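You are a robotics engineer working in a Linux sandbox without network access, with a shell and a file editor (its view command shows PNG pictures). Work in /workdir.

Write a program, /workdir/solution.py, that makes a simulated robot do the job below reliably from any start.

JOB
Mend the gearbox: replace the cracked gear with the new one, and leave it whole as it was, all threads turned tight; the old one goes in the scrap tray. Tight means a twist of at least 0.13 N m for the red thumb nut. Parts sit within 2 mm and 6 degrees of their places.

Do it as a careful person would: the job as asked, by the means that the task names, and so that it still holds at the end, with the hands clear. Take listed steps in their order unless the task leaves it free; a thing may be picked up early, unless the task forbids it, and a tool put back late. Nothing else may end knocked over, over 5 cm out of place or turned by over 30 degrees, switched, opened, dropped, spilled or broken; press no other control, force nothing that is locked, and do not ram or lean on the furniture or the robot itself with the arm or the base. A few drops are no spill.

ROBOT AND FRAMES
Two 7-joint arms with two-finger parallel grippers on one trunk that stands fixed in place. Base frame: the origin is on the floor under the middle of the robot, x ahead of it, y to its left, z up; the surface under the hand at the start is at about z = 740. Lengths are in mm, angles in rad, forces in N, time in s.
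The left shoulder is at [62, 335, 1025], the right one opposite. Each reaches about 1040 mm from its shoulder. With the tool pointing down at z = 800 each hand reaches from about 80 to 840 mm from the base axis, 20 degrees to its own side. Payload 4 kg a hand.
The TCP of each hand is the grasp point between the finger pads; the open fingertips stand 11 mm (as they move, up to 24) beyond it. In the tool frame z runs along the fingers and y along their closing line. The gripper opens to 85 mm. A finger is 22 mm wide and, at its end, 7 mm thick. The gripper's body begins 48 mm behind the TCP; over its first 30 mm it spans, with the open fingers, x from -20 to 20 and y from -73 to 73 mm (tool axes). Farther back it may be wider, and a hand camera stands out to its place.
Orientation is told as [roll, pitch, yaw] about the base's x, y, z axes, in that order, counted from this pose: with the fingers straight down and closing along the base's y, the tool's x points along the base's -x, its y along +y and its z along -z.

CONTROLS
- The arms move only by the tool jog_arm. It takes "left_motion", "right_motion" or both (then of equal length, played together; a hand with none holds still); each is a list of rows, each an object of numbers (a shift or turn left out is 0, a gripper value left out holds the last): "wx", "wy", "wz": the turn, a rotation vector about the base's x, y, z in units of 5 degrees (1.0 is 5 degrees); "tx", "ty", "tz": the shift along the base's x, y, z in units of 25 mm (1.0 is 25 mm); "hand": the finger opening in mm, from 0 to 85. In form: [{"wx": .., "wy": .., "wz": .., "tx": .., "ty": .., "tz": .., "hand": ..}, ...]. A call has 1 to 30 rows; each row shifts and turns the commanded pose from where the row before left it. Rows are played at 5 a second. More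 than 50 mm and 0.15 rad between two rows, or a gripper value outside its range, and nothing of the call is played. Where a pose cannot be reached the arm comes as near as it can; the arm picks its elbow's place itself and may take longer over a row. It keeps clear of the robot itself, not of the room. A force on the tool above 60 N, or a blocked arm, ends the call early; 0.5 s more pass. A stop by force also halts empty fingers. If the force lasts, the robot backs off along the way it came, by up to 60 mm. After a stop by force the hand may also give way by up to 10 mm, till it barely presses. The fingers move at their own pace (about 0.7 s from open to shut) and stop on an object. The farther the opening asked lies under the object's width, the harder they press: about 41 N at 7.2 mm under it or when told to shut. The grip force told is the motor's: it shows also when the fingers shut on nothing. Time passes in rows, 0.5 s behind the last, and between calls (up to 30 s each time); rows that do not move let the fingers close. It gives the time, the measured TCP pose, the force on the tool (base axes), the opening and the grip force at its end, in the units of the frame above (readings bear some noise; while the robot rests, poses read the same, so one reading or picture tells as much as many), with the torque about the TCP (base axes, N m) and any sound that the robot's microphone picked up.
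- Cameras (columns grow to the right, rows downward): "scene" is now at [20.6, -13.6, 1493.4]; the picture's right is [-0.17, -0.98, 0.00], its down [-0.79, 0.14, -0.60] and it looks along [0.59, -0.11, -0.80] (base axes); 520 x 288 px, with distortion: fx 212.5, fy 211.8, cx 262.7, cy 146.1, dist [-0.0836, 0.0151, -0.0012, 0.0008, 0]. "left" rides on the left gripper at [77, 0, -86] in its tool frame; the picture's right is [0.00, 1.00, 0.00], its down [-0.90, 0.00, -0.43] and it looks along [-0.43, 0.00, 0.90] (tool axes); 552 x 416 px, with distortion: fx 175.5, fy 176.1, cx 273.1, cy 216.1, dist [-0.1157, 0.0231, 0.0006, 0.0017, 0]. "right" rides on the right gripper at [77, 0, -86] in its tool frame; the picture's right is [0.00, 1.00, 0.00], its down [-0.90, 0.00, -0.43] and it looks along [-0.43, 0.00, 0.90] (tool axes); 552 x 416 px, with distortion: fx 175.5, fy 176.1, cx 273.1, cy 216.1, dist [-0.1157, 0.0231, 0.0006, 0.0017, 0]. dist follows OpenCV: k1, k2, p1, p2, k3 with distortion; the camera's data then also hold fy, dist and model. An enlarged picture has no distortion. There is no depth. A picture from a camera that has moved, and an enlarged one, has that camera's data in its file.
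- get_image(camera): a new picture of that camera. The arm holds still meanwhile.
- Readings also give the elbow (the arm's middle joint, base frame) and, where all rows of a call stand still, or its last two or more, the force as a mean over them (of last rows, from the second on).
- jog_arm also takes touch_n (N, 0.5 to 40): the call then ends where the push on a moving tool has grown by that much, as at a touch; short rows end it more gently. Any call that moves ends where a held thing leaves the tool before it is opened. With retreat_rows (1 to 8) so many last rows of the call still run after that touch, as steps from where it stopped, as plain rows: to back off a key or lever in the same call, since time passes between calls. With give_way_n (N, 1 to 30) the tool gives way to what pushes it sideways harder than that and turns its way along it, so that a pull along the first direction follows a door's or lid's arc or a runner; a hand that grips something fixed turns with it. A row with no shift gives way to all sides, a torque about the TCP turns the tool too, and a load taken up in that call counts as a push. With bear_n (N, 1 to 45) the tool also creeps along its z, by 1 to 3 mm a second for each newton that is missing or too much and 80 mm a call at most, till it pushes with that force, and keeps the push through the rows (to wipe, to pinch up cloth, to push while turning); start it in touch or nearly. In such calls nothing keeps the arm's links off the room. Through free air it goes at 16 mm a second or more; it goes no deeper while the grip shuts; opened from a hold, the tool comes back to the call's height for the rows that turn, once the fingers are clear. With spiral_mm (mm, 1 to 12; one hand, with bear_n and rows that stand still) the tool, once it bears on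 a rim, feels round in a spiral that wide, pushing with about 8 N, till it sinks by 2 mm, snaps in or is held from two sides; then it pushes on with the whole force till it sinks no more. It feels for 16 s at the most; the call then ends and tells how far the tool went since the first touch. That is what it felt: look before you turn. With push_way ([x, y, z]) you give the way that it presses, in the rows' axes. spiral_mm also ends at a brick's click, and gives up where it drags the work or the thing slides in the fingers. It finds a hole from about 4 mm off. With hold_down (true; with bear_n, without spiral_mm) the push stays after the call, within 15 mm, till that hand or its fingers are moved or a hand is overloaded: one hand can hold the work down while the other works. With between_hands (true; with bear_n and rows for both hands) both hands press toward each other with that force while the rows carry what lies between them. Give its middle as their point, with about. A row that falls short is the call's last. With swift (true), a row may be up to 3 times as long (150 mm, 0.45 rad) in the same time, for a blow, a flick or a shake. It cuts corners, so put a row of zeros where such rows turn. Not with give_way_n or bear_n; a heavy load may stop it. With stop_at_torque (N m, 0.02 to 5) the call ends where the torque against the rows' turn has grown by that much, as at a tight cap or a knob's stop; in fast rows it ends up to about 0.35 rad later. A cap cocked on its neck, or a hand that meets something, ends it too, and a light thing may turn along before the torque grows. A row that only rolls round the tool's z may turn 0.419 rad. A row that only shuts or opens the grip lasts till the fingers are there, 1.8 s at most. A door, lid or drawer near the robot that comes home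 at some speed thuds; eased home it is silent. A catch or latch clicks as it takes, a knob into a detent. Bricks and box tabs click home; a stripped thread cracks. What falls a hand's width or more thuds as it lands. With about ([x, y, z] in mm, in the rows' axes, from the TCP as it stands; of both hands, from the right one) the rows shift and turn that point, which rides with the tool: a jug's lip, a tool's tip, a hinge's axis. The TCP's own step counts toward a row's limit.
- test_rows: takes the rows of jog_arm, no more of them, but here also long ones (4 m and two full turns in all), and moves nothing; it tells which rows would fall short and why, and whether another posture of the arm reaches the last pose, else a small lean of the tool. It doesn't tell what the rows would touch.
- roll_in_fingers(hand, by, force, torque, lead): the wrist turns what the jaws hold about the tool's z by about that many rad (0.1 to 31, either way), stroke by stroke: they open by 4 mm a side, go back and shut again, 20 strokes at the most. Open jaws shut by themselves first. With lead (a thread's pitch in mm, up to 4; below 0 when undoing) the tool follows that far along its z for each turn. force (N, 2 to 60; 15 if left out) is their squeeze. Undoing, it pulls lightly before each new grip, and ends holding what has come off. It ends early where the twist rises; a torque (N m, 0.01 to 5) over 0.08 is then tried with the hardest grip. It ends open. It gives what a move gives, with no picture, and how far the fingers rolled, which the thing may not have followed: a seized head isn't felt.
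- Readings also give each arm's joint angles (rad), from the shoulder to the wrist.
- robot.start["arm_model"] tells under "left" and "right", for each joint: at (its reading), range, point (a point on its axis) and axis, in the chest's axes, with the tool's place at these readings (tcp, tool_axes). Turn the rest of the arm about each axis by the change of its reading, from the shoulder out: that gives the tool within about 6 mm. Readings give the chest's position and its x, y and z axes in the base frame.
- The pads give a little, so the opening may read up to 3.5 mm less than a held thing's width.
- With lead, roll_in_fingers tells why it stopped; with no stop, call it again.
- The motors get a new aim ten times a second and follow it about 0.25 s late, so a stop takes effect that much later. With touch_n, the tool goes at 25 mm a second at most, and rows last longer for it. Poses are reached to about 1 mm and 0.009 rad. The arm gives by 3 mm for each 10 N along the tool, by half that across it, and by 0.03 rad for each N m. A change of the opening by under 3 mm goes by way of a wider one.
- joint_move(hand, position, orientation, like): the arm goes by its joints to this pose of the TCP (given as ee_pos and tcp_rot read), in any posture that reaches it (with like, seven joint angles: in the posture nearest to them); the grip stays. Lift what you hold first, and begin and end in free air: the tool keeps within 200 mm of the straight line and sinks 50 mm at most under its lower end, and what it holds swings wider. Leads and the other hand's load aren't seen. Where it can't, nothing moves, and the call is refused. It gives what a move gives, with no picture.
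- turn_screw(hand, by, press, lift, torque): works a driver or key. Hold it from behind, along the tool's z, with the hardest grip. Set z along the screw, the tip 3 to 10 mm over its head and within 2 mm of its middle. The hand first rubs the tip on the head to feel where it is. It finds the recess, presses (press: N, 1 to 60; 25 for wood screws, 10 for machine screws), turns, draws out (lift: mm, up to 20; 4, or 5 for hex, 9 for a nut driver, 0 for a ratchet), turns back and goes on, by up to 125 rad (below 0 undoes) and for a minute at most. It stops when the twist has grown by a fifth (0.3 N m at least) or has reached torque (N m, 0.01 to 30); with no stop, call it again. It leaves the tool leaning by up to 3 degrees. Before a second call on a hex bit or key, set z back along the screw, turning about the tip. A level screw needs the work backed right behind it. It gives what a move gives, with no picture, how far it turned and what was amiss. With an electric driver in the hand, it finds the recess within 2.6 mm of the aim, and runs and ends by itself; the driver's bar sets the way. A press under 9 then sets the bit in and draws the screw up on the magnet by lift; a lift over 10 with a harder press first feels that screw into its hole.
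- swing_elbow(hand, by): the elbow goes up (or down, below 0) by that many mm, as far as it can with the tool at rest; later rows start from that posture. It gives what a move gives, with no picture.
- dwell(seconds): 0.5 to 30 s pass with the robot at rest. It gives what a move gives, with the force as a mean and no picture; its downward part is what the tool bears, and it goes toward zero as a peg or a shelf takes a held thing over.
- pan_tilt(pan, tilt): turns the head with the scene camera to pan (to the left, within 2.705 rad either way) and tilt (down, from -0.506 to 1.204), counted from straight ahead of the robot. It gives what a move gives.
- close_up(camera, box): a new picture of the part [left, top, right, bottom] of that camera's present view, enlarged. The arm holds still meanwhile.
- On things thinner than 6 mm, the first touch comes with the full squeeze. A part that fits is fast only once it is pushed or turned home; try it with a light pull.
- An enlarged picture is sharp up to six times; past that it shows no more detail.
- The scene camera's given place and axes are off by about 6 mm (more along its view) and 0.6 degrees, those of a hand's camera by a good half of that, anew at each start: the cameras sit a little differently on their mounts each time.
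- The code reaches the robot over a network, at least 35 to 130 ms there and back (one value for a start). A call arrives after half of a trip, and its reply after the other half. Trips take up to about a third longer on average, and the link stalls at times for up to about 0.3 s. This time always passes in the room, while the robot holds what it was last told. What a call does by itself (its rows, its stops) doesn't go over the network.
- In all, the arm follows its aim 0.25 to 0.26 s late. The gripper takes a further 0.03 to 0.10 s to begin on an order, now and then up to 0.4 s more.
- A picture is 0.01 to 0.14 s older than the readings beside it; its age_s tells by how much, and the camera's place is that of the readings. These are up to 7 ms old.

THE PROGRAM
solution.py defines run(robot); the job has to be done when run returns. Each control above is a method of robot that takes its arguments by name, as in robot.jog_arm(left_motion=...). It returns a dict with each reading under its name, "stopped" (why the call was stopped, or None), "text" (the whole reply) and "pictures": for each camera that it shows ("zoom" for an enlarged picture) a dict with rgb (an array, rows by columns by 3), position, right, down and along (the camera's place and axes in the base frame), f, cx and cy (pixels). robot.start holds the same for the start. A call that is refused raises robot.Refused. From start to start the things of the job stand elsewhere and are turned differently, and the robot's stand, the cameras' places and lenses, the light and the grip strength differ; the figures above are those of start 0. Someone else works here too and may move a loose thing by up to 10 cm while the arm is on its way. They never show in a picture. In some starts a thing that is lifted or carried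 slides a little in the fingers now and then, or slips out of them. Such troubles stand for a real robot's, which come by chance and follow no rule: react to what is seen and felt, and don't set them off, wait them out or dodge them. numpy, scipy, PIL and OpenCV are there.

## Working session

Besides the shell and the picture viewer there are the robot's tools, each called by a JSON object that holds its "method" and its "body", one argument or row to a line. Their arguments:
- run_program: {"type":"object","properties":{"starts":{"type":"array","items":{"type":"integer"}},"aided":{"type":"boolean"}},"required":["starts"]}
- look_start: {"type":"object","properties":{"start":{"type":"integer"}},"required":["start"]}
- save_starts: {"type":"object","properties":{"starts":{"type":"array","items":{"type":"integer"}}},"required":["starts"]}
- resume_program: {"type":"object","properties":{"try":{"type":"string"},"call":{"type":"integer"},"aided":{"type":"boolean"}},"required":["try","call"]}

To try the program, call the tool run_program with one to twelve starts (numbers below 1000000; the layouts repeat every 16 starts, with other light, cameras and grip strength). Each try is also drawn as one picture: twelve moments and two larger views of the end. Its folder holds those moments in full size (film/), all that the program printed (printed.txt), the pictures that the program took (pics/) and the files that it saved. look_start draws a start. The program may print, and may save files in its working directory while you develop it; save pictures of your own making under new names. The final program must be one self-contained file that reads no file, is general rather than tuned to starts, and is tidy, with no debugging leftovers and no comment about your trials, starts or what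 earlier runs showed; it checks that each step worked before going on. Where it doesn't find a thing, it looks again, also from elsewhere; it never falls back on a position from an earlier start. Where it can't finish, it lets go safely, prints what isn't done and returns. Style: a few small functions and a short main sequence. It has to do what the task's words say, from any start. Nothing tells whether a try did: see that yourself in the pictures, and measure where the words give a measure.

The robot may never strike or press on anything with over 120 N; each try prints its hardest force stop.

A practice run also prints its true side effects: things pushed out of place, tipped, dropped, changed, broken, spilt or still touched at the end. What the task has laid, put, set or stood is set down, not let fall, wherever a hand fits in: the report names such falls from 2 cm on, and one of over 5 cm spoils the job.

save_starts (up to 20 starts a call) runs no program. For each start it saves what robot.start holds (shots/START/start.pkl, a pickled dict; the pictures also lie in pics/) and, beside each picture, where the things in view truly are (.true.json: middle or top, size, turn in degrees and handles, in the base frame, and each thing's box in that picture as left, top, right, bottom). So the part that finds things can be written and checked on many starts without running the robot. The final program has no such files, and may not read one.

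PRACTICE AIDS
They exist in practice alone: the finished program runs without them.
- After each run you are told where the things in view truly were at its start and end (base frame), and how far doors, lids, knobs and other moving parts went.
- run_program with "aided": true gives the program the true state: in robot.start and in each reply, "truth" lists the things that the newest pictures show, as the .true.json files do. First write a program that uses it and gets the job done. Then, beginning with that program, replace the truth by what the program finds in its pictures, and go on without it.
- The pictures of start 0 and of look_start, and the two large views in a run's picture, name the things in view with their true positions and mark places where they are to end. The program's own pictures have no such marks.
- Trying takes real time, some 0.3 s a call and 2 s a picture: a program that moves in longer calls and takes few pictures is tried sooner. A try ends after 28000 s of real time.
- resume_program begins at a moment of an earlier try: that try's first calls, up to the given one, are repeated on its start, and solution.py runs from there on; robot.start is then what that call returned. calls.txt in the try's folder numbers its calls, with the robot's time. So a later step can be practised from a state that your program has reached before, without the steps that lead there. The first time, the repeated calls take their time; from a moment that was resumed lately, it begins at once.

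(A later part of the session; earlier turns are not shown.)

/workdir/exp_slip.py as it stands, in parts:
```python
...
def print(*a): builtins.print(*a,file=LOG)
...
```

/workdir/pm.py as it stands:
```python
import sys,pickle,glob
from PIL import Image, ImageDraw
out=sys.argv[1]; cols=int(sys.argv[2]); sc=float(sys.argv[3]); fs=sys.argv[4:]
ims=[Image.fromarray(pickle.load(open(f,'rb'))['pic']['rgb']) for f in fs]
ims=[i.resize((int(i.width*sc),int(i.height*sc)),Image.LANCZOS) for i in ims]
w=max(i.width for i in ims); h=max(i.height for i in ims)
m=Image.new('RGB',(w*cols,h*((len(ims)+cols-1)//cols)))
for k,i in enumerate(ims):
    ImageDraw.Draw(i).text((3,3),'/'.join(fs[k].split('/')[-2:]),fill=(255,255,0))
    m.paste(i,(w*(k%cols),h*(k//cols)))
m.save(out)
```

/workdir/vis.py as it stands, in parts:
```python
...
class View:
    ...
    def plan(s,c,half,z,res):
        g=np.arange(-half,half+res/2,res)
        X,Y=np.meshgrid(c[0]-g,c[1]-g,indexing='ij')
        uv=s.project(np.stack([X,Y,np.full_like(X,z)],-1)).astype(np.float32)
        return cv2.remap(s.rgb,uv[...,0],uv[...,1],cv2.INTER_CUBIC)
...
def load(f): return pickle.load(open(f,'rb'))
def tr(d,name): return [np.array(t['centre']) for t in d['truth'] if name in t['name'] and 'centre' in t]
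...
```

```bash
cd /workdir; python3 -c "
import pickle,numpy as np
for s in range(16):
    d=pickle.load(open(f'shots/{s}/start.pkl','rb'))
    print(s,d['right_ee_pos'],d['right_tcp_rot'],d['right_joint angles'],d['right_elbow'],'|',d['left_ee_pos'],d['left_joint angles'])
print(d.keys())
import json;print(json.dumps(d['arm_model']['right'],default=lambda x:np.array(x).tolist()))
print(d['chest position'],d['chest axes'])
"; for s in 6 12; do head -n 8 runs/011_start$s/log.txt | cut -c1-330; done
```

```text
0 [506.6, -369.7, 1030.2] [0.0, -0.002, 0.0] [0.503, 0.435, 0.901, 1.503, -0.344, 1.37, -2.719] [221.9, -245.9, 1404.3] | [455.0, 67.7, 1118.2] [0.396, 0.41, -0.316, 1.129, 0.124, 1.62, 2.459]
1 [402.3, -365.5, 1119.3] [0.0, 0.0, 0.0] [1.143, 0.291, 1.649, 1.578, -0.291, 1.587, -2.637] [122.1, -218.7, 1427.0] | [373.9, 41.6, 1053.1] [0.646, 0.291, -0.129, 1.492, 0.038, 1.36, 2.365]
2 [518.7, -352.1, 1024.2] [0.0, -0.002, 0.0] [0.539, 0.475, 0.927, 1.48, -0.382, 1.375, -2.733] [234.3, -235.3, 1398.1] | [443.8, 120.2, 1125.2] [0.161, 0.34, -0.513, 1.236, 0.164, 1.607, 2.498]
3 [434.1, -327.0, 1108.0] [0.0, -0.002, 0.0] [1.011, 0.283, 1.342, 1.531, -0.276, 1.543, -2.812] [134.0, -230.1, 1424.2] | [540.5, 55.7, 1066.8] [0.353, 0.632, -0.368, 0.941, 0.215, 1.6, 2.494]
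4 [429.3, -333.3, 1080.3] [0.0, -0.002, 0.0] [1.065, 0.367, 1.506, 1.625, -0.367, 1.494, -2.676] [148.4, -198.1, 1414.6] | [541.5, 45.7, 1107.4] [0.468, 0.642, -0.164, 0.763, 0.099, 1.744, 2.559]
5 [468.1, -276.3, 1062.8] [0.0, -0.002, 0.0] [-0.515, 0.377, -0.927, 1.496, 0.302, 1.417, 2.717] [188.3, -411.4, 1415.5] | [453.5, 75.6, 1093.9] [0.407, 0.393, -0.265, 1.227, 0.099, 1.534, 2.485]
6 [473.0, -267.5, 1089.2] [0.0, 0.0, 0.002] [-0.52, 0.41, -1.023, 1.403, 0.349, 1.518, 2.66] [197.9, -417.5, 1412.7] | [439.1, 136.4, 1123.1] [0.129, 0.307, -0.496, 1.283, 0.145, 1.587, 2.538]
7 [479.0, -257.0, 1065.2] [0.0, -0.002, 0.0] [-0.504, 0.457, -1.054, 1.445, 0.396, 1.466, 2.597] [214.9, -423.6, 1403.8] | [450.1, 93.7, 1041.5] [0.22, 0.407, -0.49, 1.41, 0.192, 1.37, 2.428]
8 [488.8, -392.8, 1039.5] [0.0, -0.002, 0.0] [0.511, 0.405, 0.974, 1.532, -0.339, 1.382, -2.653] [214.1, -257.5, 1408.2] | [588.6, 54.8, 1041.2] [0.38, 0.75, -0.267, 0.787, 0.182, 1.621, 2.574]
9 [483.4, -399.3, 1042.6] [0.0, -0.002, 0.0] [0.494, 0.387, 0.96, 1.538, -0.319, 1.382, -2.651] [207.7, -260.9, 1410.8] | [370.9, 63.0, 1127.6] [0.808, 0.227, 0.136, 1.337, -0.03, 1.58, 2.466]
10 [417.1, -348.0, 1122.5] [0.0, 0.0, 0.0] [1.096, 0.361, 1.634, 1.534, -0.361, 1.627, -2.621] [140.9, -197.9, 1416.0] | [375.9, 15.8, 1108.9] [0.585, 0.335, -0.293, 1.265, 0.096, 1.555, 2.276]
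11 [338.1, -311.8, 1036.8] [0.0, -0.002, 0.002] [-1.869, -0.656, -1.119, 1.915, -0.581, 1.553, -2.283] [131.2, -77.8, 1355.0] | [580.7, 75.8, 1030.6] [0.237, 0.735, -0.527, 0.911, 0.344, 1.566, 2.496]
12 [452.8, -300.5, 1097.0] [0.0, 0.0, 0.0] [-0.483, 0.265, -0.74, 1.457, 0.178, 1.487, 2.889] [150.5, -384.6, 1433.6] | [519.9, 158.0, 1019.1] [0.07, 0.503, -0.475, 1.339, 0.227, 1.354, 2.599]
13 [478.1, -382.8, 1025.9] [0.0, -0.002, 0.001] [0.634, 0.435, 1.127, 1.606, -0.4, 1.356, -2.597] [214.2, -230.9, 1404.2] | [450.2, 94.2, 1096.1] [0.29, 0.374, -0.391, 1.265, 0.14, 1.531, 2.48]
14 [449.4, -306.2, 1111.9] [0.0, -0.002, 0.0] [-0.668, 0.316, -1.016, 1.422, 0.267, 1.548, 2.812] [154.1, -414.8, 1426.3] | [443.9, 119.9, 1092.0] [0.154, 0.344, -0.51, 1.337, 0.166, 1.503, 2.492]
15 [432.0, -329.5, 1097.6] [0.0, -0.002, 0.0] [1.037, 0.307, 1.405, 1.567, -0.304, 1.522, -2.766] [137.8, -219.1, 1424.6] | [444.8, 115.3, 1097.7] [0.14, 0.358, -0.552, 1.309, 0.185, 1.525, 2.47]
dict_keys(['stopped', 'text', 't', 'left_ee_pos', 'left_tcp_rot', 'left_contact_force', 'left_moment', 'left_grip_width', 'left_finger_force', 'left_joint angles', 'left_elbow', 'right_ee_pos', 'right_tcp_rot', 'right_contact_force', 'right_moment', 'right_grip_width', 'right_finger_force', 'right_joint angles', 'right_elbow', 'chest position', 'chest axes', 'head pan, tilt', 'pictures', 'arm_model'])
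{"at": [1.03725, 0.30805, 1.40516, 1.56818, -0.30421, 1.52158, -2.76617], "range": [[-3.05433, 3.05433], [-2.19911, 2.19911], [-3.05433, 3.05433], [0.03491, 2.53073], [-3.05433, 3.05433], [-2.04204, 2.04204], [-3.05433, 3.05433]], "point": [[60.0, -330.0, -128.4], [64.6, -332.7, 0.0], [102.6, -281.1, 200.5], [137.1, -220.5, 399.1], [333.0, -291.0, 387.3], [431.5, -329.6, 382.2], [431.9, -329.5, 214.8]], "axis": [[0.0, 0.0, 1.0], [-0.861, 0.5086, 0.0], [-0.1542, -0.261, -0.9529], [0.3361, 0.8931, -0.299], [-0.9295, 0.3657, 0.0474], [0.3662, 0.9306, 0.0002], [-0.0018, 0.0005, 1.0]], "slides": [false, false, false, false, false, false, false], "tcp": [432.2, -329.6, 72.7], "tool_axes": [[-1.0, -0.0006, -0.0018], [-0.0006, 1.0, -0.0005], [0.0018, -0.0005, -1.0]]}
[0.1, 0.0, 1024.6] [[1.0, 0.0, 0.0], [0.0, 1.0, 0.0], [0.0, 0.0, 1.0]]
go 3.5 [380.3, 421.8, 1121.0] [0.0, 0.0, 0.002] F [-0.5 -0.5  0. ] M [0.01, 0.01, -0.02] w 85.2 0.1 j7 3.06 el [  65  453 1428] 
go 4.7 [418.8, -250.2, 1057.3] [-0.002, 0.0, 0.194] F [-0.6 -0.3  0.1] M [0.02, -0.03, 0.01] w 85.3 0.1 j7 2.803 el [ 157 -411 1425] 
go 7.2 [418.8, 21.8, 1060.6] [0.0, 0.002, 0.201] F [ 0.1  0.9 -0.5] M [-0.03, -0.01, -0.01] w 85.3 0.0 j7 2.199 el [ 293 -267 1372] 
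go 9.4 [573.9, -53.1, 1004.1] [0.0, 0.002, 0.298] F [0.3 0.5 0.6] M [0.01, 0.0, -0.02] w 85.3 0.1 j7 2.602 el [ 366 -290 1311] 
go 10.9 [607.6, -40.6, 893.3] [-0.002, 0.003, 0.3] F [-0.1  1.1 -0.2] M [0.0, 0.0, 0.01] w 85.3 0.0 j7 2.592 el [ 409 -274 1257] 
go 12.2 [536.0, -65.9, 893.7] [-0.002, 0.0, 0.298] F [-0.9  0.1 -0.6] M [0.0, 0.01, -0.01] w 85.3 0.0 j7 2.45 el [ 380 -321 1301] 
go 15.3 [534.1, -4.4, 894.7] [0.002, -0.004, 1.283] F [ 0.4 -0.4 -0.8] M [-0.03, -0.06, 0.01] w 85.3 0.1 j7 3.061 el [ 477 -290 1084] ['right hand out of reach, approached as far as the arm can: row 8 (row 8: joint 7 at its end (1 is at the shoulder); short by 10.0 mm and 0.14 rad)']
level 16.3 [534.1, -4.4, 895.0] [0.0, -0.004, 1.283] F [ 0.2  0.  -0.8] M [-0.02, 0.0, 0.02] w 85.3 0.2 j7 3.06 el [ 477 -290 1084] ['right hand out of reach, approached as far as the arm can: row 1 (row 1: joint 7 at its end (1 is at the shoulder); short by 1.0 mm and 0.105 rad)']
go 3.0 [380.0, 420.2, 1120.2] [0.0, -0.002, 0.002] F [0.4 0.5 1.2] M [-0.01, 0.02, -0.01] w 85.2 0.1 j7 3.061 el [  66  451 1431] 
go 4.1 [417.9, -248.4, 1059.5] [0.0, 0.003, 0.197] F [-0.7 -0.7  0.1] M [0.0, 0.02, 0.01] w 84.9 0.0 j7 2.937 el [ 139 -374 1435] 
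go 6.4 [421.3, 16.6, 1060.0] [0.0, 0.004, 0.195] F [-0.8 -0.2  0.9] M [-0.02, 0.01, 0.0] w 84.9 0.1 j7 2.278 el [ 271 -259 1382] 
go 8.6 [619.6, -50.4, 999.8] [-0.001, 0.0, 0.302] F [-0.4 -0.3  0.6] M [0.02, -0.02, -0.03] w 84.9 0.1 j7 2.751 el [ 383 -257 1284] 
go 10.0 [660.7, -40.5, 894.9] [-0.001, 0.0, 0.302] F [-0.1 -0.3  0. ] M [0.0, 0.01, 0.0] w 84.9 0.1 j7 2.773 el [ 420 -239 1226] 
go 11.4 [583.4, -63.6, 894.8] [-0.001, -0.001, 0.302] F [ 0.7 -0.3 -0.6] M [0.0, 0.04, -0.01] w 84.9 0.1 j7 2.623 el [ 382 -290 1292] 
go 14.4 [584.1, -16.4, 895.5] [0.002, -0.002, 1.103] F [0.1 0.5 0. ] M [0.01, 0.0, -0.01] w 84.9 0.1 j7 3.06 el [ 473 -287 1087] ['right hand out of reach, approached as far as the arm can: row 7 (row 7: joint 7 at its end (1 is at the shoulder); short by 8.0 mm and 0.14 rad)']
level 15.2 [584.2, -16.4, 896.0] [0.0, -0.002, 1.103] F [-1.  -1.   0.5] M [-0.07, 0.01, -0.01] w 84.9 0.1 j7 3.06 el [ 473 -287 1087] ['right hand out of reach, approached as far as the arm can: row 1 (row 1: joint 7 at its end (1 is at the shoulder); short by 1.0 mm and 0.157 rad)']
```

```bash
cd /workdir; grep -c "^REL" runs/011_start*/log.txt; grep -H "MOVED\|BUMP\|LOST" runs/011_start*/log.txt | cut -c1-150; grep -h "^REL" runs/011_start*/log.txt | awk '{print $3,$4,$5,$6,$7,$8,$9,$10,$11}' | grep -v "held" | sed 's/(.*, /tilt /' | sort | uniq -c | sort -rn | tail -25; python3 pm.py m1.png 2 1.3 runs/011_start1/001* runs/011_start1/003* runs/011_start1/002* runs/011_start1/004*; python3 -c "
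import pickle,glob
for f in sorted(glob.glob('runs/011_start1/0[01]*.pkl')):
    p=pickle.load(open(f,'rb'))['pic']; print(f,p['rgb'].shape,round(p['f'],1),p['cx'],p['cy'],[k for k in p if k not in ('rgb','position','right','down','along','f','cx','cy')])"
```

```text
runs/011_start1/log.txt:32
runs/011_start10/log.txt:31
runs/011_start11/log.txt:32
runs/011_start12/log.txt:0
runs/011_start13/log.txt:32
runs/011_start14/log.txt:32
runs/011_start15/log.txt:32
runs/011_start3/log.txt:32
runs/011_start4/log.txt:30
runs/011_start6/log.txt:0
runs/011_start7/log.txt:0
runs/011_start8/log.txt:32
runs/011_start10/log.txt:LOST [([479.0, -274.0, 749.0], -94.0, 0)]
runs/011_start4/log.txt:LOST [([285.0, -353.0, 749.0], -80.0, 0)]
      1 carried 27.2 [-0. 0. 3.] tilt 0) None 
      1 carried 27.2 [-0. -0. -1.] tilt 1) None 
      1 carried 27.2 [ 2. 1. -0.] tilt 0) None
      1 carried 27.2 [ 0. 0. -1.] tilt 0) None
      1 carried 27.2 [ 0. -0. 0.] tilt 0) None
      1 carried 27.1 [-1. -0. 2.] tilt 0) None 
      1 carried 27.1 [-0. 0. -0.] tilt 0) None 
      1 carried 27.0 [1. 0. 3.] tilt 0) None 
      1 carried 27.0 [-4. -1. -2.] tilt 0) None 
      1 carried 27.0 [-1. 0. -1.] tilt 0) None 
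      1 carried 27.0 [-1. -0. -1.] tilt 0) None 
      1 carried 26.9 [-2. -1. 1.] tilt 0) None 
      1 carried 26.9 [-1. -0. -0.] tilt 0) None 
      1 carried 26.9 [-0. -1. 1.] tilt 0) None 
      1 carried 26.9 [ 0. 0. -0.] tilt 0) None
      1 carried 26.8 [1. 0. 1.] tilt 0) None 
      1 carried 26.8 [-1. 0. -2.] tilt 0) None 
      1 carried 26.8 [-0. 0. 0.] tilt 0) None 
      1 carried 26.8 [-0. -0. 2.] tilt 0) None 
      1 carried 26.8 [ 0. -0. 1.] tilt 0) None
      1 carried 26.7 [-1. 0. -1.] tilt 0) None 
      1 carried 26.7 [ 1. 0. -2.] tilt 0) None
      1 carried 26.6 [ 2. 0. -1.] tilt 0) None
      1 carried 26.5 [2. 0. 1.] tilt 0) None 
      1 carried 0.0 [ 43. -153. -115.] tilt 0) stopped
runs/011_start1/001_survey.pkl (416, 552, 3) 175.5 273.1 216.1 ['fy', 'dist', 'model', 'age_s']
runs/011_start1/002_surveyz.pkl (417, 552, 3) 251.0 275.3 313.4 ['age_s']
runs/011_start1/003_survey.pkl (416, 552, 3) 175.5 273.1 216.1 ['fy', 'dist', 'model', 'age_s']
runs/011_start1/004_surveyz.pkl (417, 552, 3) 251.0 275.3 313.4 ['age_s']
runs/011_start1/005_cal.pkl (417, 552, 3) 889.9 282.8 498.6 ['age_s']
runs/011_start1/006_cal.pkl (417, 552, 3) 466.9 282.6 436.0 ['age_s']
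runs/011_start1/007_cal.pkl (417, 552, 3) 614.5 262.0 192.5 ['age_s']
runs/011_start1/008_cal.pkl (417, 552, 3) 442.8 273.7 452.7 ['age_s']
runs/011_start1/009_cal.pkl (417, 552, 3) 618.2 271.5 181.1 ['age_s']
runs/011_start1/010_cal.pkl (417, 552, 3) 594.8 287.0 361.7 ['age_s']
runs/011_start1/011_cal.pkl (417, 552, 3) 578.8 279.2 354.0 ['age_s']
runs/011_start1/012_cal.pkl (417, 552, 3) 554.1 274.1 333.0 ['age_s']
runs/011_start1/013_nutR.pkl (417, 552, 3) 987.5 298.5 552.4 ['age_s']
runs/011_start1/014_nutL.pkl (417, 552, 3) 984.3 286.5 569.2 ['age_s']
runs/011_start1/015_nut_x.pkl (417, 552, 3) 529.2 277.3 49.6 ['age_s']
runs/011_start1/016_nut_x.pkl (417, 552, 3) 529.2 277.3 49.6 ['age_s']
runs/011_start1/017_nut_x.pkl (417, 552, 3) 529.2 277.3 49.6 ['age_s']
runs/011_start1/018_survey.pkl (416, 552, 3) 175.5 273.1 216.1 ['fy', 'dist', 'model', 'age_s']
runs/011_start1/019_new_top.pkl (417, 552, 3) 412.6 285.4 405.7 ['age_s']
```

View /workdir/m1.png

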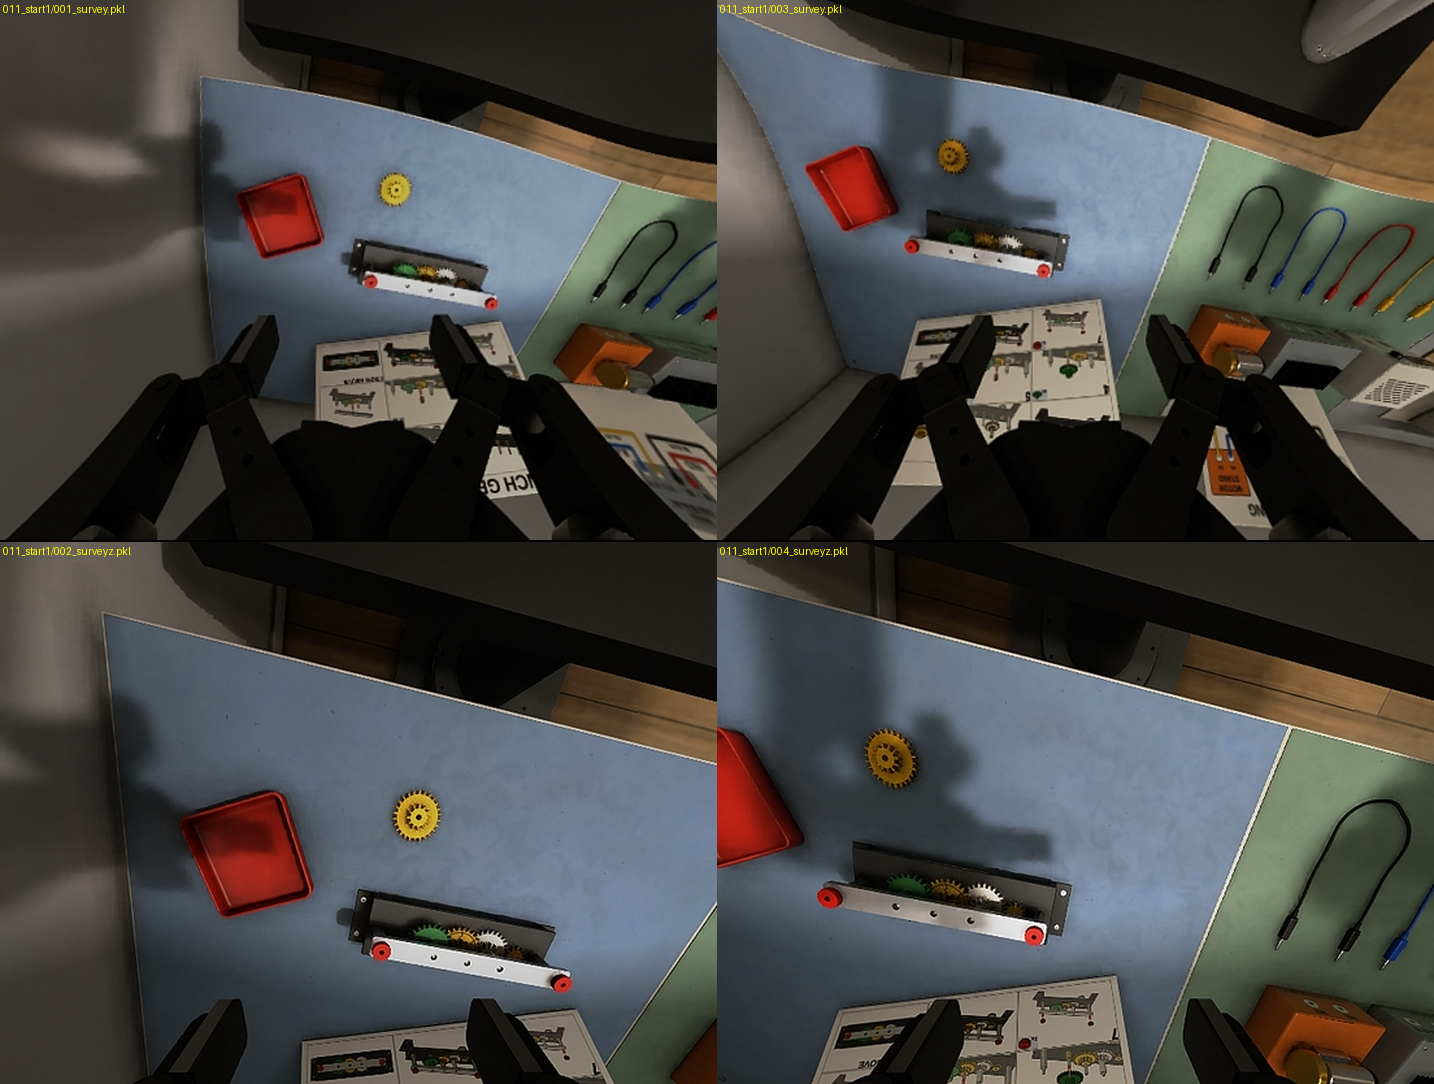

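```bash
cd /workdir; python3 pm.py m1.png 4 0.7 runs/011_start1/00[5-9]* runs/011_start1/01[0-5]* runs/011_start1/019*
```

```text
(no output)
```

View /workdir/m1.png

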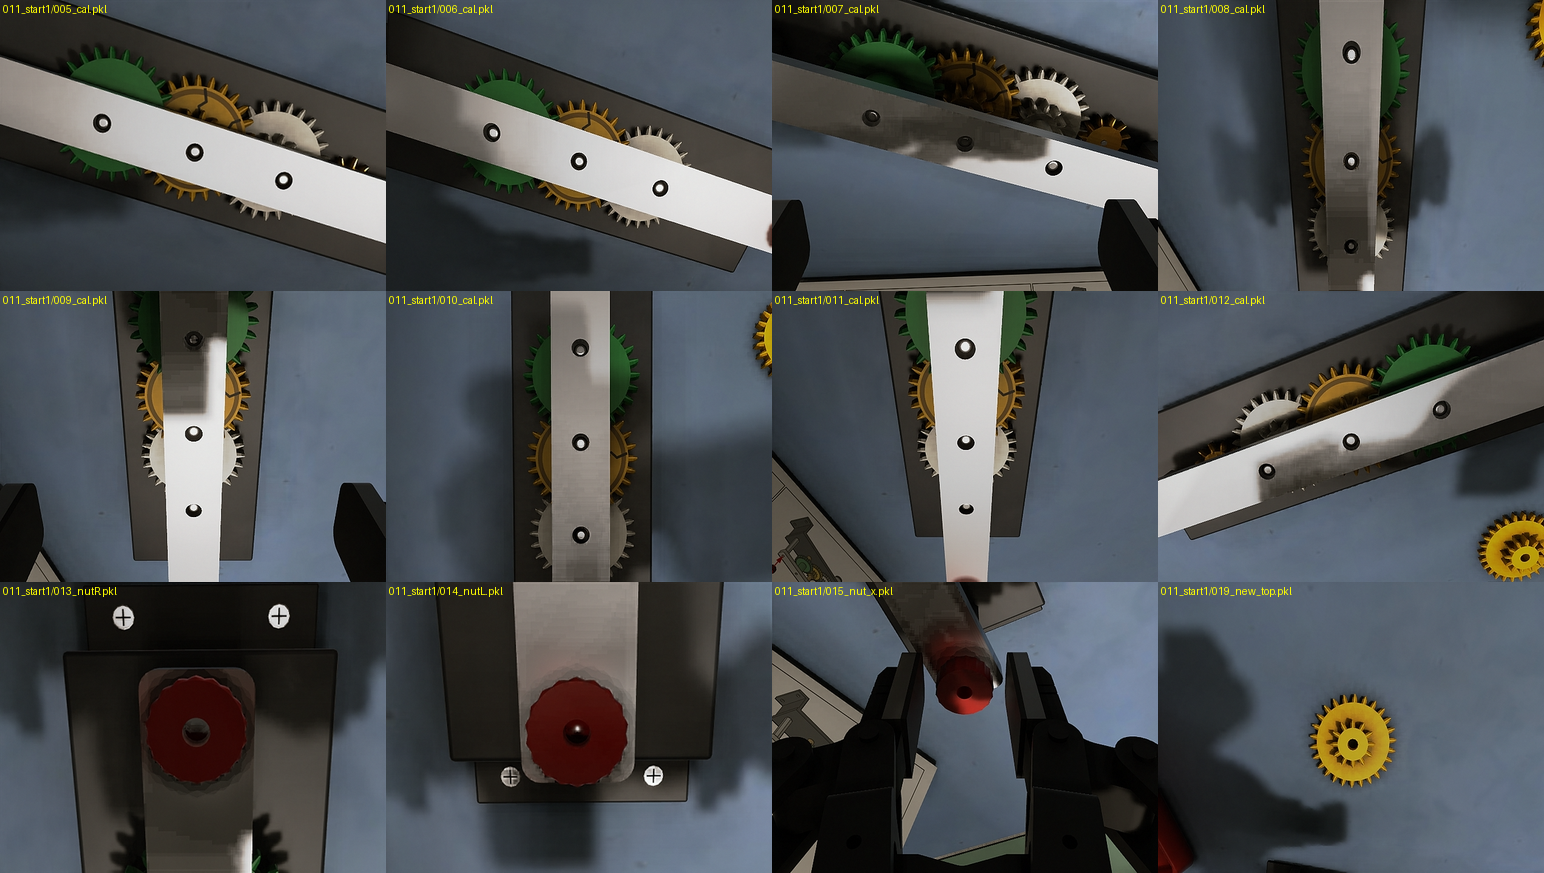

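```bash
cd /workdir; grep -B14 -A6 "carried 0.0" runs/011_start10/log.txt | cut -c1-300; grep -n "^REL\|^AT" runs/011_start10/log.txt | head -20 | cut -c1-100
```

```text
go 87.9 [418.6, -150.3, 1060.5] [0.0, 0.0, 0.199] F [ 0.3 -0.2 -0.2] M [0.0, 0.05, -0.03] w 27.6 0.0 j7 -2.913 el [ 105 -146 1400] 
go 90.5 [576.2, -356.1, 858.4] [0.0, 0.0, 0.201] F [-0.3  0.3 -0.3] M [-0.01, 0.01, 0.0] w 27.6 0.1 j7 -2.281 el [ 348 -184 1295] 
AT [([508.0, -370.0, 749.0], -103.0, 0)]
go 92.0 [506.2, -368.6, 799.9] [0.0, -0.002, 0.201] F [ 0.7  0.4 -0.2] M [0.0, -0.01, 0.02] w 42.0 0.0 j7 -2.079 el [ 338 -183 1299] 
   T near new [([508.0, -370.0, 749.0], -103.0, 0)]
down 94.4 [509.8, -371.3, 773.8] [0.0, 0.0, 0.201] F [1.1 0.4 1.2] M [0.02, -0.01, 0.0] w 42.0 0.1 j7 -2.044 el [ 357 -183 1290] 
grip 96.0 [509.9, -371.2, 774.1] [0.0, 0.0, 0.201] F [ 0.2 -0.2  0.5] M [0.05, 0.02, -0.02] w 27.5 39.5 j7 -2.044 el [ 357 -183 1290] 
   T held new [([508.0, -372.0, 749.0], -102.0, 0)]
REL 0 held 27.5 [-2. -1. -1.] (-102.0, 0) None
up 98.4 [509.7, -372.4, 889.7] [0.0, 0.0, 0.201] F [-0.7  0.3 -0.4] M [0.02, 0.02, -0.03] w 27.5 40.2 j7 -2.206 el [ 300 -188 1343] 
   T lifted new [([508.0, -373.0, 865.0], -102.0, 0)]
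REL 0 lifted 27.5 [-2. -1. -0.] (-102.0, 0) None
go 100.6 [435.7, -121.0, 888.1] [0.003, 0.002, 0.204] F [-3.1  3.5  0.4] M [-0.4, -0.27, -0.01] w 0.0 32.1 j7 -2.745 el [ 164  -74 1342] ['heard: thud', 'stopped in row 9 (right hand): the held thing left the tool; the commanded pose is now the measured one']
   T carried new [([479.0, -274.0, 749.0], -94.0, 0)]
REL 0 carried 0.0 [  43. -153. -115.] (-94.0, 0) stopped in row 9 (right hand): the held thing left the tool; the commanded pose is now the measured one
grip 102.2 [437.9, -126.3, 888.4] [-0.002, -0.002, 0.197] F [-0.1  0.  -0. ] M [-0.02, 0.01, 0.01] w 41.6 0.1 j7 -2.744 el [ 162  -78 1344] 
up 103.2 [437.7, -125.1, 900.6] [0.0, -0.002, 0.199] F [-0.1  0.3  1.1] M [-0.01, 0.0, 0.03] w 41.6 0.1 j7 -2.765 el [ 158  -78 1349] 
go 105.0 [421.9, -152.9, 1060.5] [-0.002, -0.003, 0.197] F [ 0.3 -0.4  0. ] M [0.0, 0.04, 0.02] w 41.6 0.0 j7 -2.866 el [ 110 -133 1393] 
LOST [([479.0, -274.0, 749.0], -94.0, 0)]
go 107.2 [545.6, -258.9, 857.0] [0.0, 0.0, 0.199] F [ 0.   0.3 -0.7] M [-0.02, -0.02, 0.0] w 41.6 0.1 j7 -2.414 el [ 298 -119 1299] 
AT [([479.0, -274.0, 749.0], -94.0, 0)]
30:AT [([508.0, -370.0, 749.0], -103.0, 0)]
36:REL 0 held 27.5 [-2. -1. -1.] (-102.0, 0) None
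39:REL 0 lifted 27.5 [-2. -1. -0.] (-102.0, 0) None
42:REL 0 carried 0.0 [  43. -153. -115.] (-94.0, 0) stopped in row 9 (right hand): the held thing le
48:AT [([479.0, -274.0, 749.0], -94.0, 0)]
54:REL 1 held 26.8 [-1. -0.  2.] (-94.0, 0) None
57:REL 1 lifted 26.8 [-0.  0.  2.] (-94.0, 0) None
60:REL 1 carried 26.8 [-0. -0.  2.] (-94.0, 0) None
63:REL 1 lowered 26.8 [-1. -0.  3.] (-94.0, 0) None
68:AT [([401.0, 69.0, 749.0], -94.0, 0)]
74:REL 2 held 26.8 [ 2. -0.  1.] (-94.0, 0) None
77:REL 2 lifted 26.8 [2. 1. 0.] (-94.0, 0) None
80:REL 2 carried 26.8 [1. 0. 1.] (-94.0, 0) None
83:REL 2 lowered 26.8 [2. 0. 1.] (-94.0, 0) None
88:AT [([405.0, -10.0, 749.0], -94.0, 0)]
94:REL 3 held 26.7 [ 1.  1. -2.] (-94.0, 0) None
97:REL 3 lifted 26.7 [ 2. -0. -2.] (-94.0, 0) None
100:REL 3 carried 26.7 [ 1.  0. -2.] (-94.0, 0) None
103:REL 3 lowered 26.7 [ 1. -0. -2.] (-94.0, 0) None
108:AT [([407.0, 69.0, 749.0], -94.0, 0)]
```

```bash
cd /workdir; python3 pm.py m1.png 5 0.55 runs/009_start2/*_top.pkl runs/009_start2/*_lifted.pkl; ls runs/009_start2/*.pkl | xargs -n1 basename | tr '\n' ' '
```

```text
001_survey.pkl 002_survey.pkl 003_survey.pkl 004_cal.pkl 005_cal.pkl 006_cal.pkl 007_cal.pkl 008_cal.pkl 009_cal.pkl 010_cal.pkl 011_nut_off.pkl 012_nut_carry.pkl 013_nut_set.pkl 014_nut_over.pkl 015_nut_top.pkl 016_nut_off.pkl 017_nut_carry.pkl 018_nut_set.pkl 019_nut_over.pkl 020_nut_top.pkl 021_bar_high.pkl 022_bar_around.pkl 023_bar_held.pkl 024_bar_lifted.pkl 025_bar_carry.pkl 026_bar_set.pkl 027_bar_over.pkl 028_bar_top.pkl 029_sleeve_high.pkl 030_sleeve_around.pkl 031_sleeve_held.pkl 032_sleeve_lifted.pkl 033_sleeve_carry.pkl 034_sleeve_set.pkl 035_sleeve_over.pkl 036_sleeve_top.pkl 037_green_high.pkl 038_green_around.pkl 039_green_held.pkl 040_green_lifted.pkl 041_green_carry.pkl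 042_green_set.pkl 043_green_over.pkl 044_green_top.pkl 045_survey.pkl 046_crack_high.pkl 047_crack_around.pkl 048_crack_held.pkl 049_crack_lifted.pkl 050_crack_top.pkl 051_crack_carry.pkl 052_crack_set.pkl 053_crack_over.pkl 054_crack_top.pkl 055_survey.pkl 056_new_top.pkl 057_new_high.pkl 058_new_around.pkl 059_new_held.pkl 060_new_lifted.pkl 
```

View /workdir/m1.png

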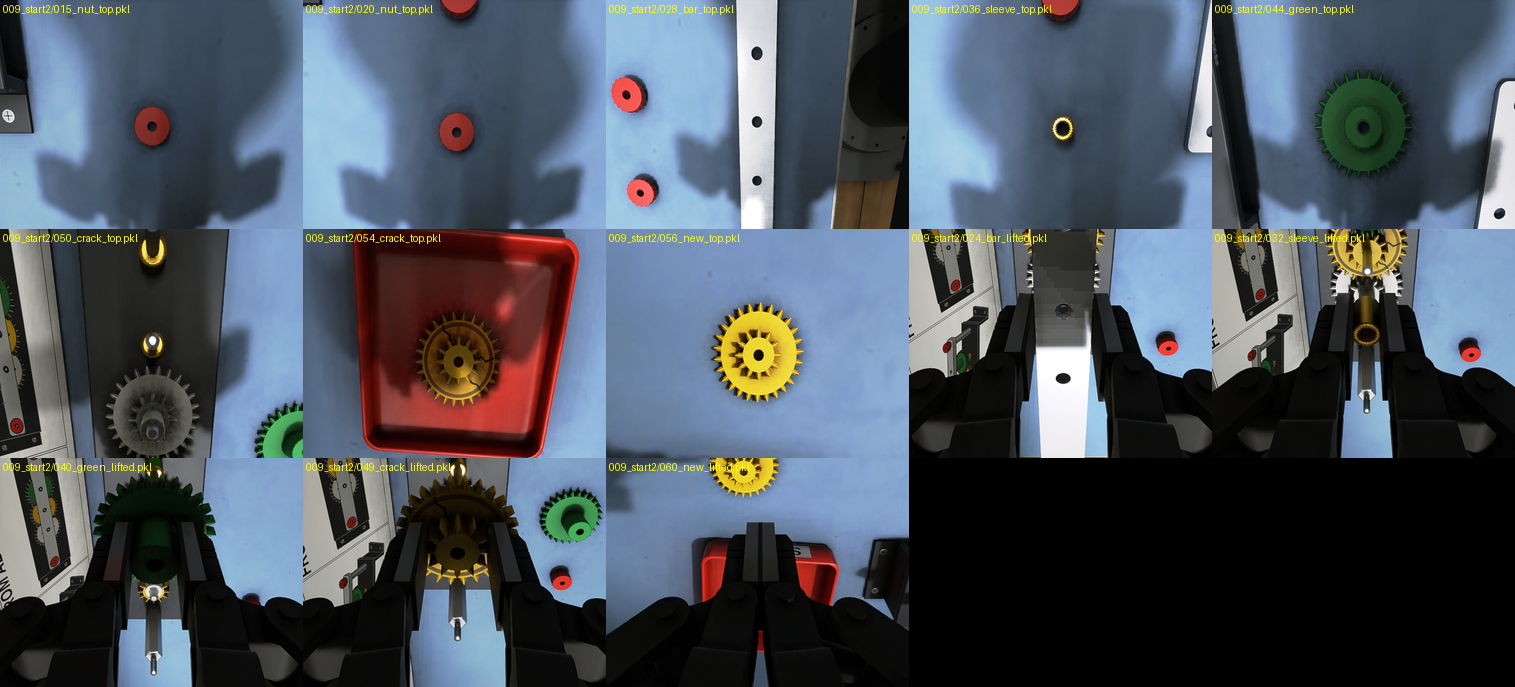

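```bash
cd /workdir; python3 - <<'E'
import re
for run in ['009_start9']:
    L=open(f'runs/{run}/log.txt').read().split('\n')
    last=None;k=0
    for l in L:
        m=re.match(r'(\w+) ([\d.]+) (\[.*?\]) (\[.*?\]) F (\[.*?\]) M (\[.*?\]) w (\S+) (\S+) j7 (\S+) el (\[.*?\]) ?(.*)',l)
        if not m: continue
        tag=m[1]
        if tag in('undo','back','screw'):
            k+=1
            if k%12>1: continue
        elif tag in('fine','grip','up','go') and not m[11]: continue
        print(tag,m[2],m[3],m[4],m[5],'w',m[7],'j7',m[9],m[10],m[11][:110])
E
```

```text
go 13.2 [423.5, 15.8, 1050.0] [-0.002, -0.003, 0.004] [-0.6  0.6  0.4] w 85.3 j7 -3.063 [ 142   40 1216] ['right hand out of reach, approached as far as the arm can: row 7 (row 7: joint 6, 7 at its end (1 is at the 
undo 41.2 [483.6, -161.7, 855.5] [0.003, -0.002, 2.808] [ 1.9  2.5 -8.5] w 18.1 j7 -0.667 [ 270 -243 1379] 
back 77.8 [483.8, -162.4, 858.9] [0.0, -0.002, 0.4] [ 0.2 -0.1  0.9] w 29.0 j7 -2.206 [ 217  -12 1247] 
undo 81.5 [484.9, -162.4, 858.7] [0.0, -0.003, 2.803] [ 1.   2.7 -7.4] w 18.1 j7 -0.911 [ 291 -298 1374] 
back 117.5 [484.7, -161.8, 861.3] [0.0, -0.007, 0.399] [ 0.2  0.2 -1. ] w 29.1 j7 -2.215 [ 217  -13 1252] 
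undo 121.1 [484.7, -162.1, 861.2] [0.0, 0.002, 2.812] [ 3.5  4.2 -8.9] w 18.1 j7 -0.922 [ 292 -300 1376] 
down 150.2 [377.9, 71.0, 767.2] [0.0, -0.002, 1.576] [ 0.2 -0.7  1.2] w 18.1 j7 -2.066 [ 188  -37 1301] ["stopped in row 5 (right hand): the force on the tool changed by as much as was asked; the commanded pose now
undo 183.4 [484.4, 41.8, 856.8] [0.0, -0.004, 2.81] [ 0.3  3.6 -6.1] w 18.0 j7 -1.22 [ 318 -175 1322] 
back 187.3 [484.6, 40.9, 857.1] [0.0, -0.003, 0.403] [-0.6 -0.2  0. ] w 29.3 j7 -2.728 [ 169   39 1190] 
undo 224.7 [484.4, 41.7, 859.5] [-0.003, 0.0, 2.812] [ 1.2  3.4 -5.1] w 18.1 j7 -1.194 [ 312 -170 1322] 
back 227.8 [484.5, 42.0, 859.8] [0.0, -0.007, 0.399] [0.1 1.1 0.3] w 29.2 j7 -2.723 [ 170   42 1184] 
undo 265.1 [485.2, 41.4, 861.9] [-0.005, -0.002, 2.806] [ 1.8  2.1 -6.8] w 18.1 j7 -1.189 [ 310 -170 1324] 
back 268.2 [483.9, 41.6, 862.1] [0.002, -0.005, 0.401] [ 1.1 -0.3  0.1] w 29.3 j7 -2.719 [ 169   45 1184] 
down 279.6 [379.8, 129.2, 766.6] [0.002, -0.004, 1.578] [ 0.4 -0.5 -0.1] w 17.7 j7 -2.093 [ 169   -6 1267] ["stopped in row 5 (right hand): the force on the tool changed by as much as was asked; the commanded pose now
down 303.0 [294.8, 90.2, 765.0] [0.0, -0.004, 1.574] [-0.3 -0.4 -0.9] w 24.1 j7 -2.122 [ 120  -25 1310] 
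down 326.8 [379.8, 189.9, 766.5] [0.002, -0.004, 1.574] [-0.5  0.   0.3] w 12.1 j7 -2.229 [ 170   18 1236] ["stopped in row 4 (right hand): the force on the tool changed by as much as was asked; the commanded pose now
down 350.6 [379.5, 1.0, 774.6] [0.002, -0.003, 1.574] [-0.2 -1.2  0.4] w 20.1 j7 -1.864 [ 188  -67 1327] ["stopped in row 5 (right hand): the force on the tool changed by as much as was asked; the commanded pose now
down 378.3 [484.7, -281.0, 778.1] [0.0, -0.002, 1.569] [ 0.6 -0.5  0.3] w 27.6 j7 -1.075 [ 309 -195 1332] ["stopped in row 4 (right hand): the force on the tool changed by as much as was asked; the commanded pose now
down 413.4 [484.4, -64.0, 824.7] [0.005, -0.004, 1.571] [-2.2  0.8  0.5] w 26.9 j7 -1.604 [ 230  -81 1316] ["stopped in row 16 (right hand): the force on the tool changed by as much as was asked; the commanded pose no
mesh 416.1 [484.4, -64.1, 817.9] [0.004, -0.007, 1.873] [-4.2  1.6  4. ] w 26.9 j7 -1.347 [ 244  -93 1321] 
down 417.5 [484.4, -64.2, 818.0] [0.005, -0.007, 1.873] [-2.3  0.8  1.2] w 26.9 j7 -1.347 [ 244  -93 1321] ["stopped in row 1 (right hand): the force on the tool changed by as much as was asked; the commanded pose now
down 439.1 [483.7, -103.5, 830.0] [0.002, -0.003, 1.572] [0.4 0.1 0.6] w 19.8 j7 -1.536 [ 236 -103 1331] ["stopped in row 14 (right hand): the force on the tool changed by as much as was asked; the commanded pose no
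down 462.8 [484.4, -64.2, 833.0] [0.0, -0.003, 1.572] [-0.2  1.2 -0.4] w 12.0 j7 -1.627 [ 229  -85 1324] ["stopped in row 11 (right hand): the force on the tool changed by as much as was asked; the commanded pose no
mesh 465.5 [484.6, -64.3, 830.2] [0.003, -0.004, 1.869] [-3.3 -0.6  3.9] w 12.0 j7 -1.381 [ 241  -96 1327] 
down 466.8 [484.5, -64.5, 830.2] [0.003, -0.002, 1.868] [-0.4 -0.1  0.6] w 12.0 j7 -1.382 [ 241  -96 1327] ["stopped in row 1 (right hand): the force on the tool changed by as much as was asked; the commanded pose now
down 489.6 [484.4, -59.6, 847.8] [0.0, -0.003, 1.572] [-0.1 -0.3  1.2] w 23.9 j7 -1.658 [ 223  -90 1330] ["stopped in row 8 (right hand): the force on the tool changed by as much as was asked; the commanded pose now
down 510.4 [483.8, -162.0, 860.6] [0.002, -0.004, 2.805] [-0.3  0.6 -0.1] w 17.8 j7 -0.803 [ 279 -272 1378] ["stopped in row 4 (right hand): the force on the tool changed by as much as was asked; the commanded pose now
back 544.5 [483.6, -162.0, 858.3] [0.002, 0.002, 2.806] [ 0.1 -0.1  0. ] w 29.1 j7 -0.808 [ 279 -271 1378] 
screw 547.7 [483.7, -162.1, 858.4] [0.0, -0.002, 0.395] [-2.1 -4.7  0. ] w 17.9 j7 -2.15 [ 226   10 1212] 
back 583.2 [484.2, -161.4, 856.7] [0.001, -0.005, 2.805] [ 0.8 -0.3  1. ] w 29.0 j7 -0.822 [ 282 -276 1374] 
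screw 586.6 [484.3, -161.7, 856.2] [-0.002, -0.012, 0.398] [0.3 2.  0.1] w 17.9 j7 -2.145 [ 224   10 1211] 
rest 613.8 [484.2, -161.9, 855.0] [0.002, -0.017, 1.281] [0.1 0.5 0.4] w 17.9 j7 -1.578 [ 227 -100 1334] 
tight 620.2 [484.2, -161.9, 854.9] [0.0, -0.012, 0.778] [ 0.1 -0.2 -0.7] w 17.9 j7 -2.016 [ 221  -77 1321] 
rest 621.4 [484.3, -161.9, 854.9] [0.001, -0.012, 0.778] [-0.   0.5  0.4] w 17.9 j7 -2.014 [ 222  -77 1322] 
down 644.2 [483.6, 42.0, 861.2] [0.0, -0.016, 2.798] [ 0.7 -1.1  0.2] w 18.0 j7 -1.281 [ 330 -190 1313] ["stopped in row 4 (right hand): the force on the tool changed by as much as was asked; the commanded pose now
screw 654.8 [484.2, 42.1, 860.0] [-0.002, -0.019, 0.398] [ 3.6  0.4 -0.1] w 18.0 j7 -2.752 [ 166   34 1208] 
back 657.8 [483.9, 41.9, 860.4] [0.003, -0.014, 2.798] [ 0.1  0.3 -0.4] w 28.8 j7 -1.253 [ 327 -183 1317] 
screw 693.5 [484.4, 42.3, 858.0] [-0.002, -0.023, 0.395] [2.8 0.3 0. ] w 18.1 j7 -2.723 [ 166   44 1184] 
back 696.5 [483.5, 41.5, 859.0] [0.0, -0.012, 2.8] [-0.2  0.3  0.5] w 28.9 j7 -1.206 [ 315 -174 1322] 
screw 733.3 [484.4, 42.1, 855.9] [0.005, -0.016, 0.399] [1.5 2.2 0.1] w 17.9 j7 -2.712 [ 167   45 1185] 
back 736.2 [484.0, 41.5, 855.7] [0.003, -0.011, 2.799] [-0.5 -0.8  0.2] w 28.8 j7 -1.199 [ 312 -169 1320] 
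rest 745.8 [483.8, 42.2, 855.0] [0.0, -0.017, 2.524] [0.4 0.2 0.2] w 18.1 j7 -1.347 [ 292 -149 1323] 
tight 751.8 [483.9, 42.4, 854.9] [0.0, -0.014, 2.026] [0.3 0.5 0.9] w 18.1 j7 -1.77 [ 277 -132 1330] 
rest 753.0 [483.9, 42.4, 854.9] [0.002, -0.016, 2.028] [0.1 0.2 0.1] w 18.1 j7 -1.768 [ 277 -132 1330] 
```

```bash
cd /workdir; cat > t2.py <<'E'
import glob,numpy as np,cv2
from vis import *
np.set_printoptions(precision=2,suppress=True,linewidth=200)
d=load('runs/011_start1/001_survey.pkl')
for t in d['truth']: print({k:v for k,v in t.items() if k!='box'})
def ch(v,P,r,inner=0):
    im=v.plan(P,r,P[2],r/10).astype(float); g=np.linspace(-r,r,im.shape[0]); m=np.hypot(*np.meshgrid(g,g)); px=np.median(im[(m<r)&(m>=inner)],0)
    h=cv2.cvtColor(px[None,None].astype(np.float32),cv2.COLOR_RGB2HSV)[0,0]
    return '%4d %.2f %3d'%tuple(h)
print('mat | new | tray | nut | plate | bar | wall')
for run in sorted(glob.glob('runs/011*')):
    for f in sorted(glob.glob(run+'/00[24]*.pkl'))[:1]:
        d=load(f); v=View(d['pic']); d0=load(glob.glob(run+'/001*.pkl')[0]); c=tr(d0,'bridge')[0]
        print(run[-7:],'|'.join([ch(v,c+[-100,100,-86],20),ch(v,tr(d0,'new')[0],22,6),ch(v,tr(d0,'tray')[0],30),ch(v,c+[0,-102,16],6),ch(v,c+[-25,-80,-50],5),ch(v,c+[0,-70,4],5),ch(View(d0['pic']),c+[-100,-480,-86],10)]))
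E
python3 t2.py; python3 pm.py m1.png 4 0.7 runs/011_start{3,4,6,7,8,10,11,12,13,14,15}/001*.pkl runs/009_start2/045*
```

```text
{'name': 'white gear', 'centre': [484.0, -76.0, 799.0], 'size': [55.0, 56.0, 45.0], 'yaw': -90.0, 'tilt': 0, 'foot_top_z': [777.0, 822.0]}
{'name': 'new gear', 'centre': [351.0, -194.0, 749.0], 'size': [55.0, 56.0, 18.0], 'yaw': 71.0, 'tilt': 0, 'foot_top_z': [740.0, 758.0]}
{'name': 'green gear', 'centre': [484.0, -152.0, 808.0], 'size': [55.0, 56.0, 27.0], 'yaw': -90.0, 'tilt': 0, 'foot_top_z': [795.0, 822.0]}
{'name': 'bridge bar', 'centre': [484.0, -110.0, 826.0], 'size': [226.0, 24.0, 8.0], 'yaw': -90.0, 'tilt': 0, 'foot_top_z': [822.0, 830.0]}
{'name': 'red thumb nut', 'centre': [484.0, -8.0, 836.0], 'size': [20.0, 20.0, 12.0], 'yaw': -90.0, 'tilt': 0, 'foot_top_z': [830.0, 842.0]}
{'name': 'red thumb nut', 'centre': [484.0, -212.0, 836.0], 'size': [20.0, 20.0, 12.0], 'yaw': -90.0, 'tilt': 0, 'foot_top_z': [830.0, 842.0]}
{'name': 'cracked gear', 'centre': [484.0, -114.0, 794.0], 'size': [55.0, 56.0, 18.0], 'yaw': -90.0, 'tilt': 0, 'foot_top_z': [785.0, 803.0]}
{'name': 'scrap tray', 'top': [433.0, -376.0, 744.0], 'size': [114.0, 114.0], 'yaw': -65.0}
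{'name': 'scrap tray', 'centre': [433.0, -376.0, 754.0], 'size': [120.0, 120.0, 28.0], 'yaw': -65.0, 'tilt': 0, 'foot_top_z': [740.0, 768.0]}
{'name': 'motor pinion', 'centre': [484.0, -38.0, 781.0], 'moves': 'turns', 'axis': [0.0, 0.0, 1.0], 'pivot': [484.0, -38.0, 776.0], 'now': 0.0, 'shut_open': [0.0, 360.0]}
{'name': 'black plug', 'centre': [450.0, 407.0, 745.0], 'size': [11.0, 11.0, 60.0], 'yaw': -90.0, 'tilt': 90, 'foot_top_z': [740.0, 751.0]}
{'name': 'black lead', 'centre': [341.0, 362.0, 743.0], 'corners': [[299.0, 397.0, 742.0], [294.0, 328.0, 742.0], [420.0, 317.0, 745.0], [420.0, 407.0, 745.0]], 'top_z': 746.0}
{'name': 'blue plug', 'centre': [450.0, 477.0, 745.0], 'size': [11.0, 11.0, 60.0], 'yaw': -90.0, 'tilt': 90, 'foot_top_z': [740.0, 751.0]}
{'name': 'blue lead', 'centre': [342.0, 522.0, 743.0], 'corners': [[293.0, 551.0, 742.0], [293.0, 488.0, 742.0], [420.0, 477.0, 745.0], [420.0, 567.0, 745.0]], 'top_z': 746.0}
{'name': 'black plug', 'centre': [450.0, 317.0, 745.0], 'size': [11.0, 11.0, 60.0], 'yaw': -90.0, 'tilt': 90, 'foot_top_z': [740.0, 751.0]}
{'name': 'motor stand', 'centre': [599.0, 397.0, 806.0], 'size': [130.0, 130.0, 132.0], 'yaw': -90.0, 'tilt': 0, 'foot_top_z': [740.0, 872.0]}
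mat | new | tray | nut | plate | bar | wall
_start1  214 0.25 154|  45 0.79 197|   4 0.85 157|   3 0.81 194|  36 0.15  68|  59 0.00 204|  33 0.16  58
start10  204 0.14 188|  48 0.81 198|   7 0.59 201|   5 0.69 177|  30 0.12  82|  20 0.04 210|  25 0.07  99
start11  212 0.30 174|  50 0.79 200|   4 0.84 172|   4 0.69 197|  34 0.08  92|  15 0.02 224| 180 0.01  82
start12  212 0.22 165|  40 0.89 203|   6 0.62 221|   3 0.86 201|  46 0.16  55|  37 0.12 196|  33 0.12 131
start13  205 0.25 152|  43 0.79 192|   5 0.80 170|   4 0.82 201|  53 0.13  71|  96 0.02 215|  72 0.08  59
start14  207 0.31 180|  45 0.90 187|   7 0.52 196|   4 0.67 195|  72 0.05  93| 187 0.04 228|  90 0.06  64
start15  214 0.25 191|  48 0.77 228|   5 0.74 210|   4 0.79 219|  35 0.13  89|  20 0.03 235|  33 0.11  79
_start3  214 0.23 174|  47 0.80 215|   5 0.86 184|   4 0.79 207|  36 0.18  84| 300 0.01 226|  30 0.18  68
_start4  216 0.26 187|  39 0.90 217|   5 0.63 228|   3 0.80 235|  40 0.11  84|   6 0.04 247|  30 0.15  80
_start6  203 0.32 221|  51 0.82 228|   5 0.69 220|   3 0.76 211| 132 0.06  83| 195 0.02 234| 165 0.05  87
_start7  206 0.26 229|  45 0.88 241|   8 0.47 255|   3 0.74 245|  40 0.08 107|   0 0.00 255|  48 0.06  85
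_start8  216 0.33 159|  40 0.90 167|   3 0.67 189|   2 0.75 197| 300 0.01  70| 240 0.02 229| 300 0.01 144
```

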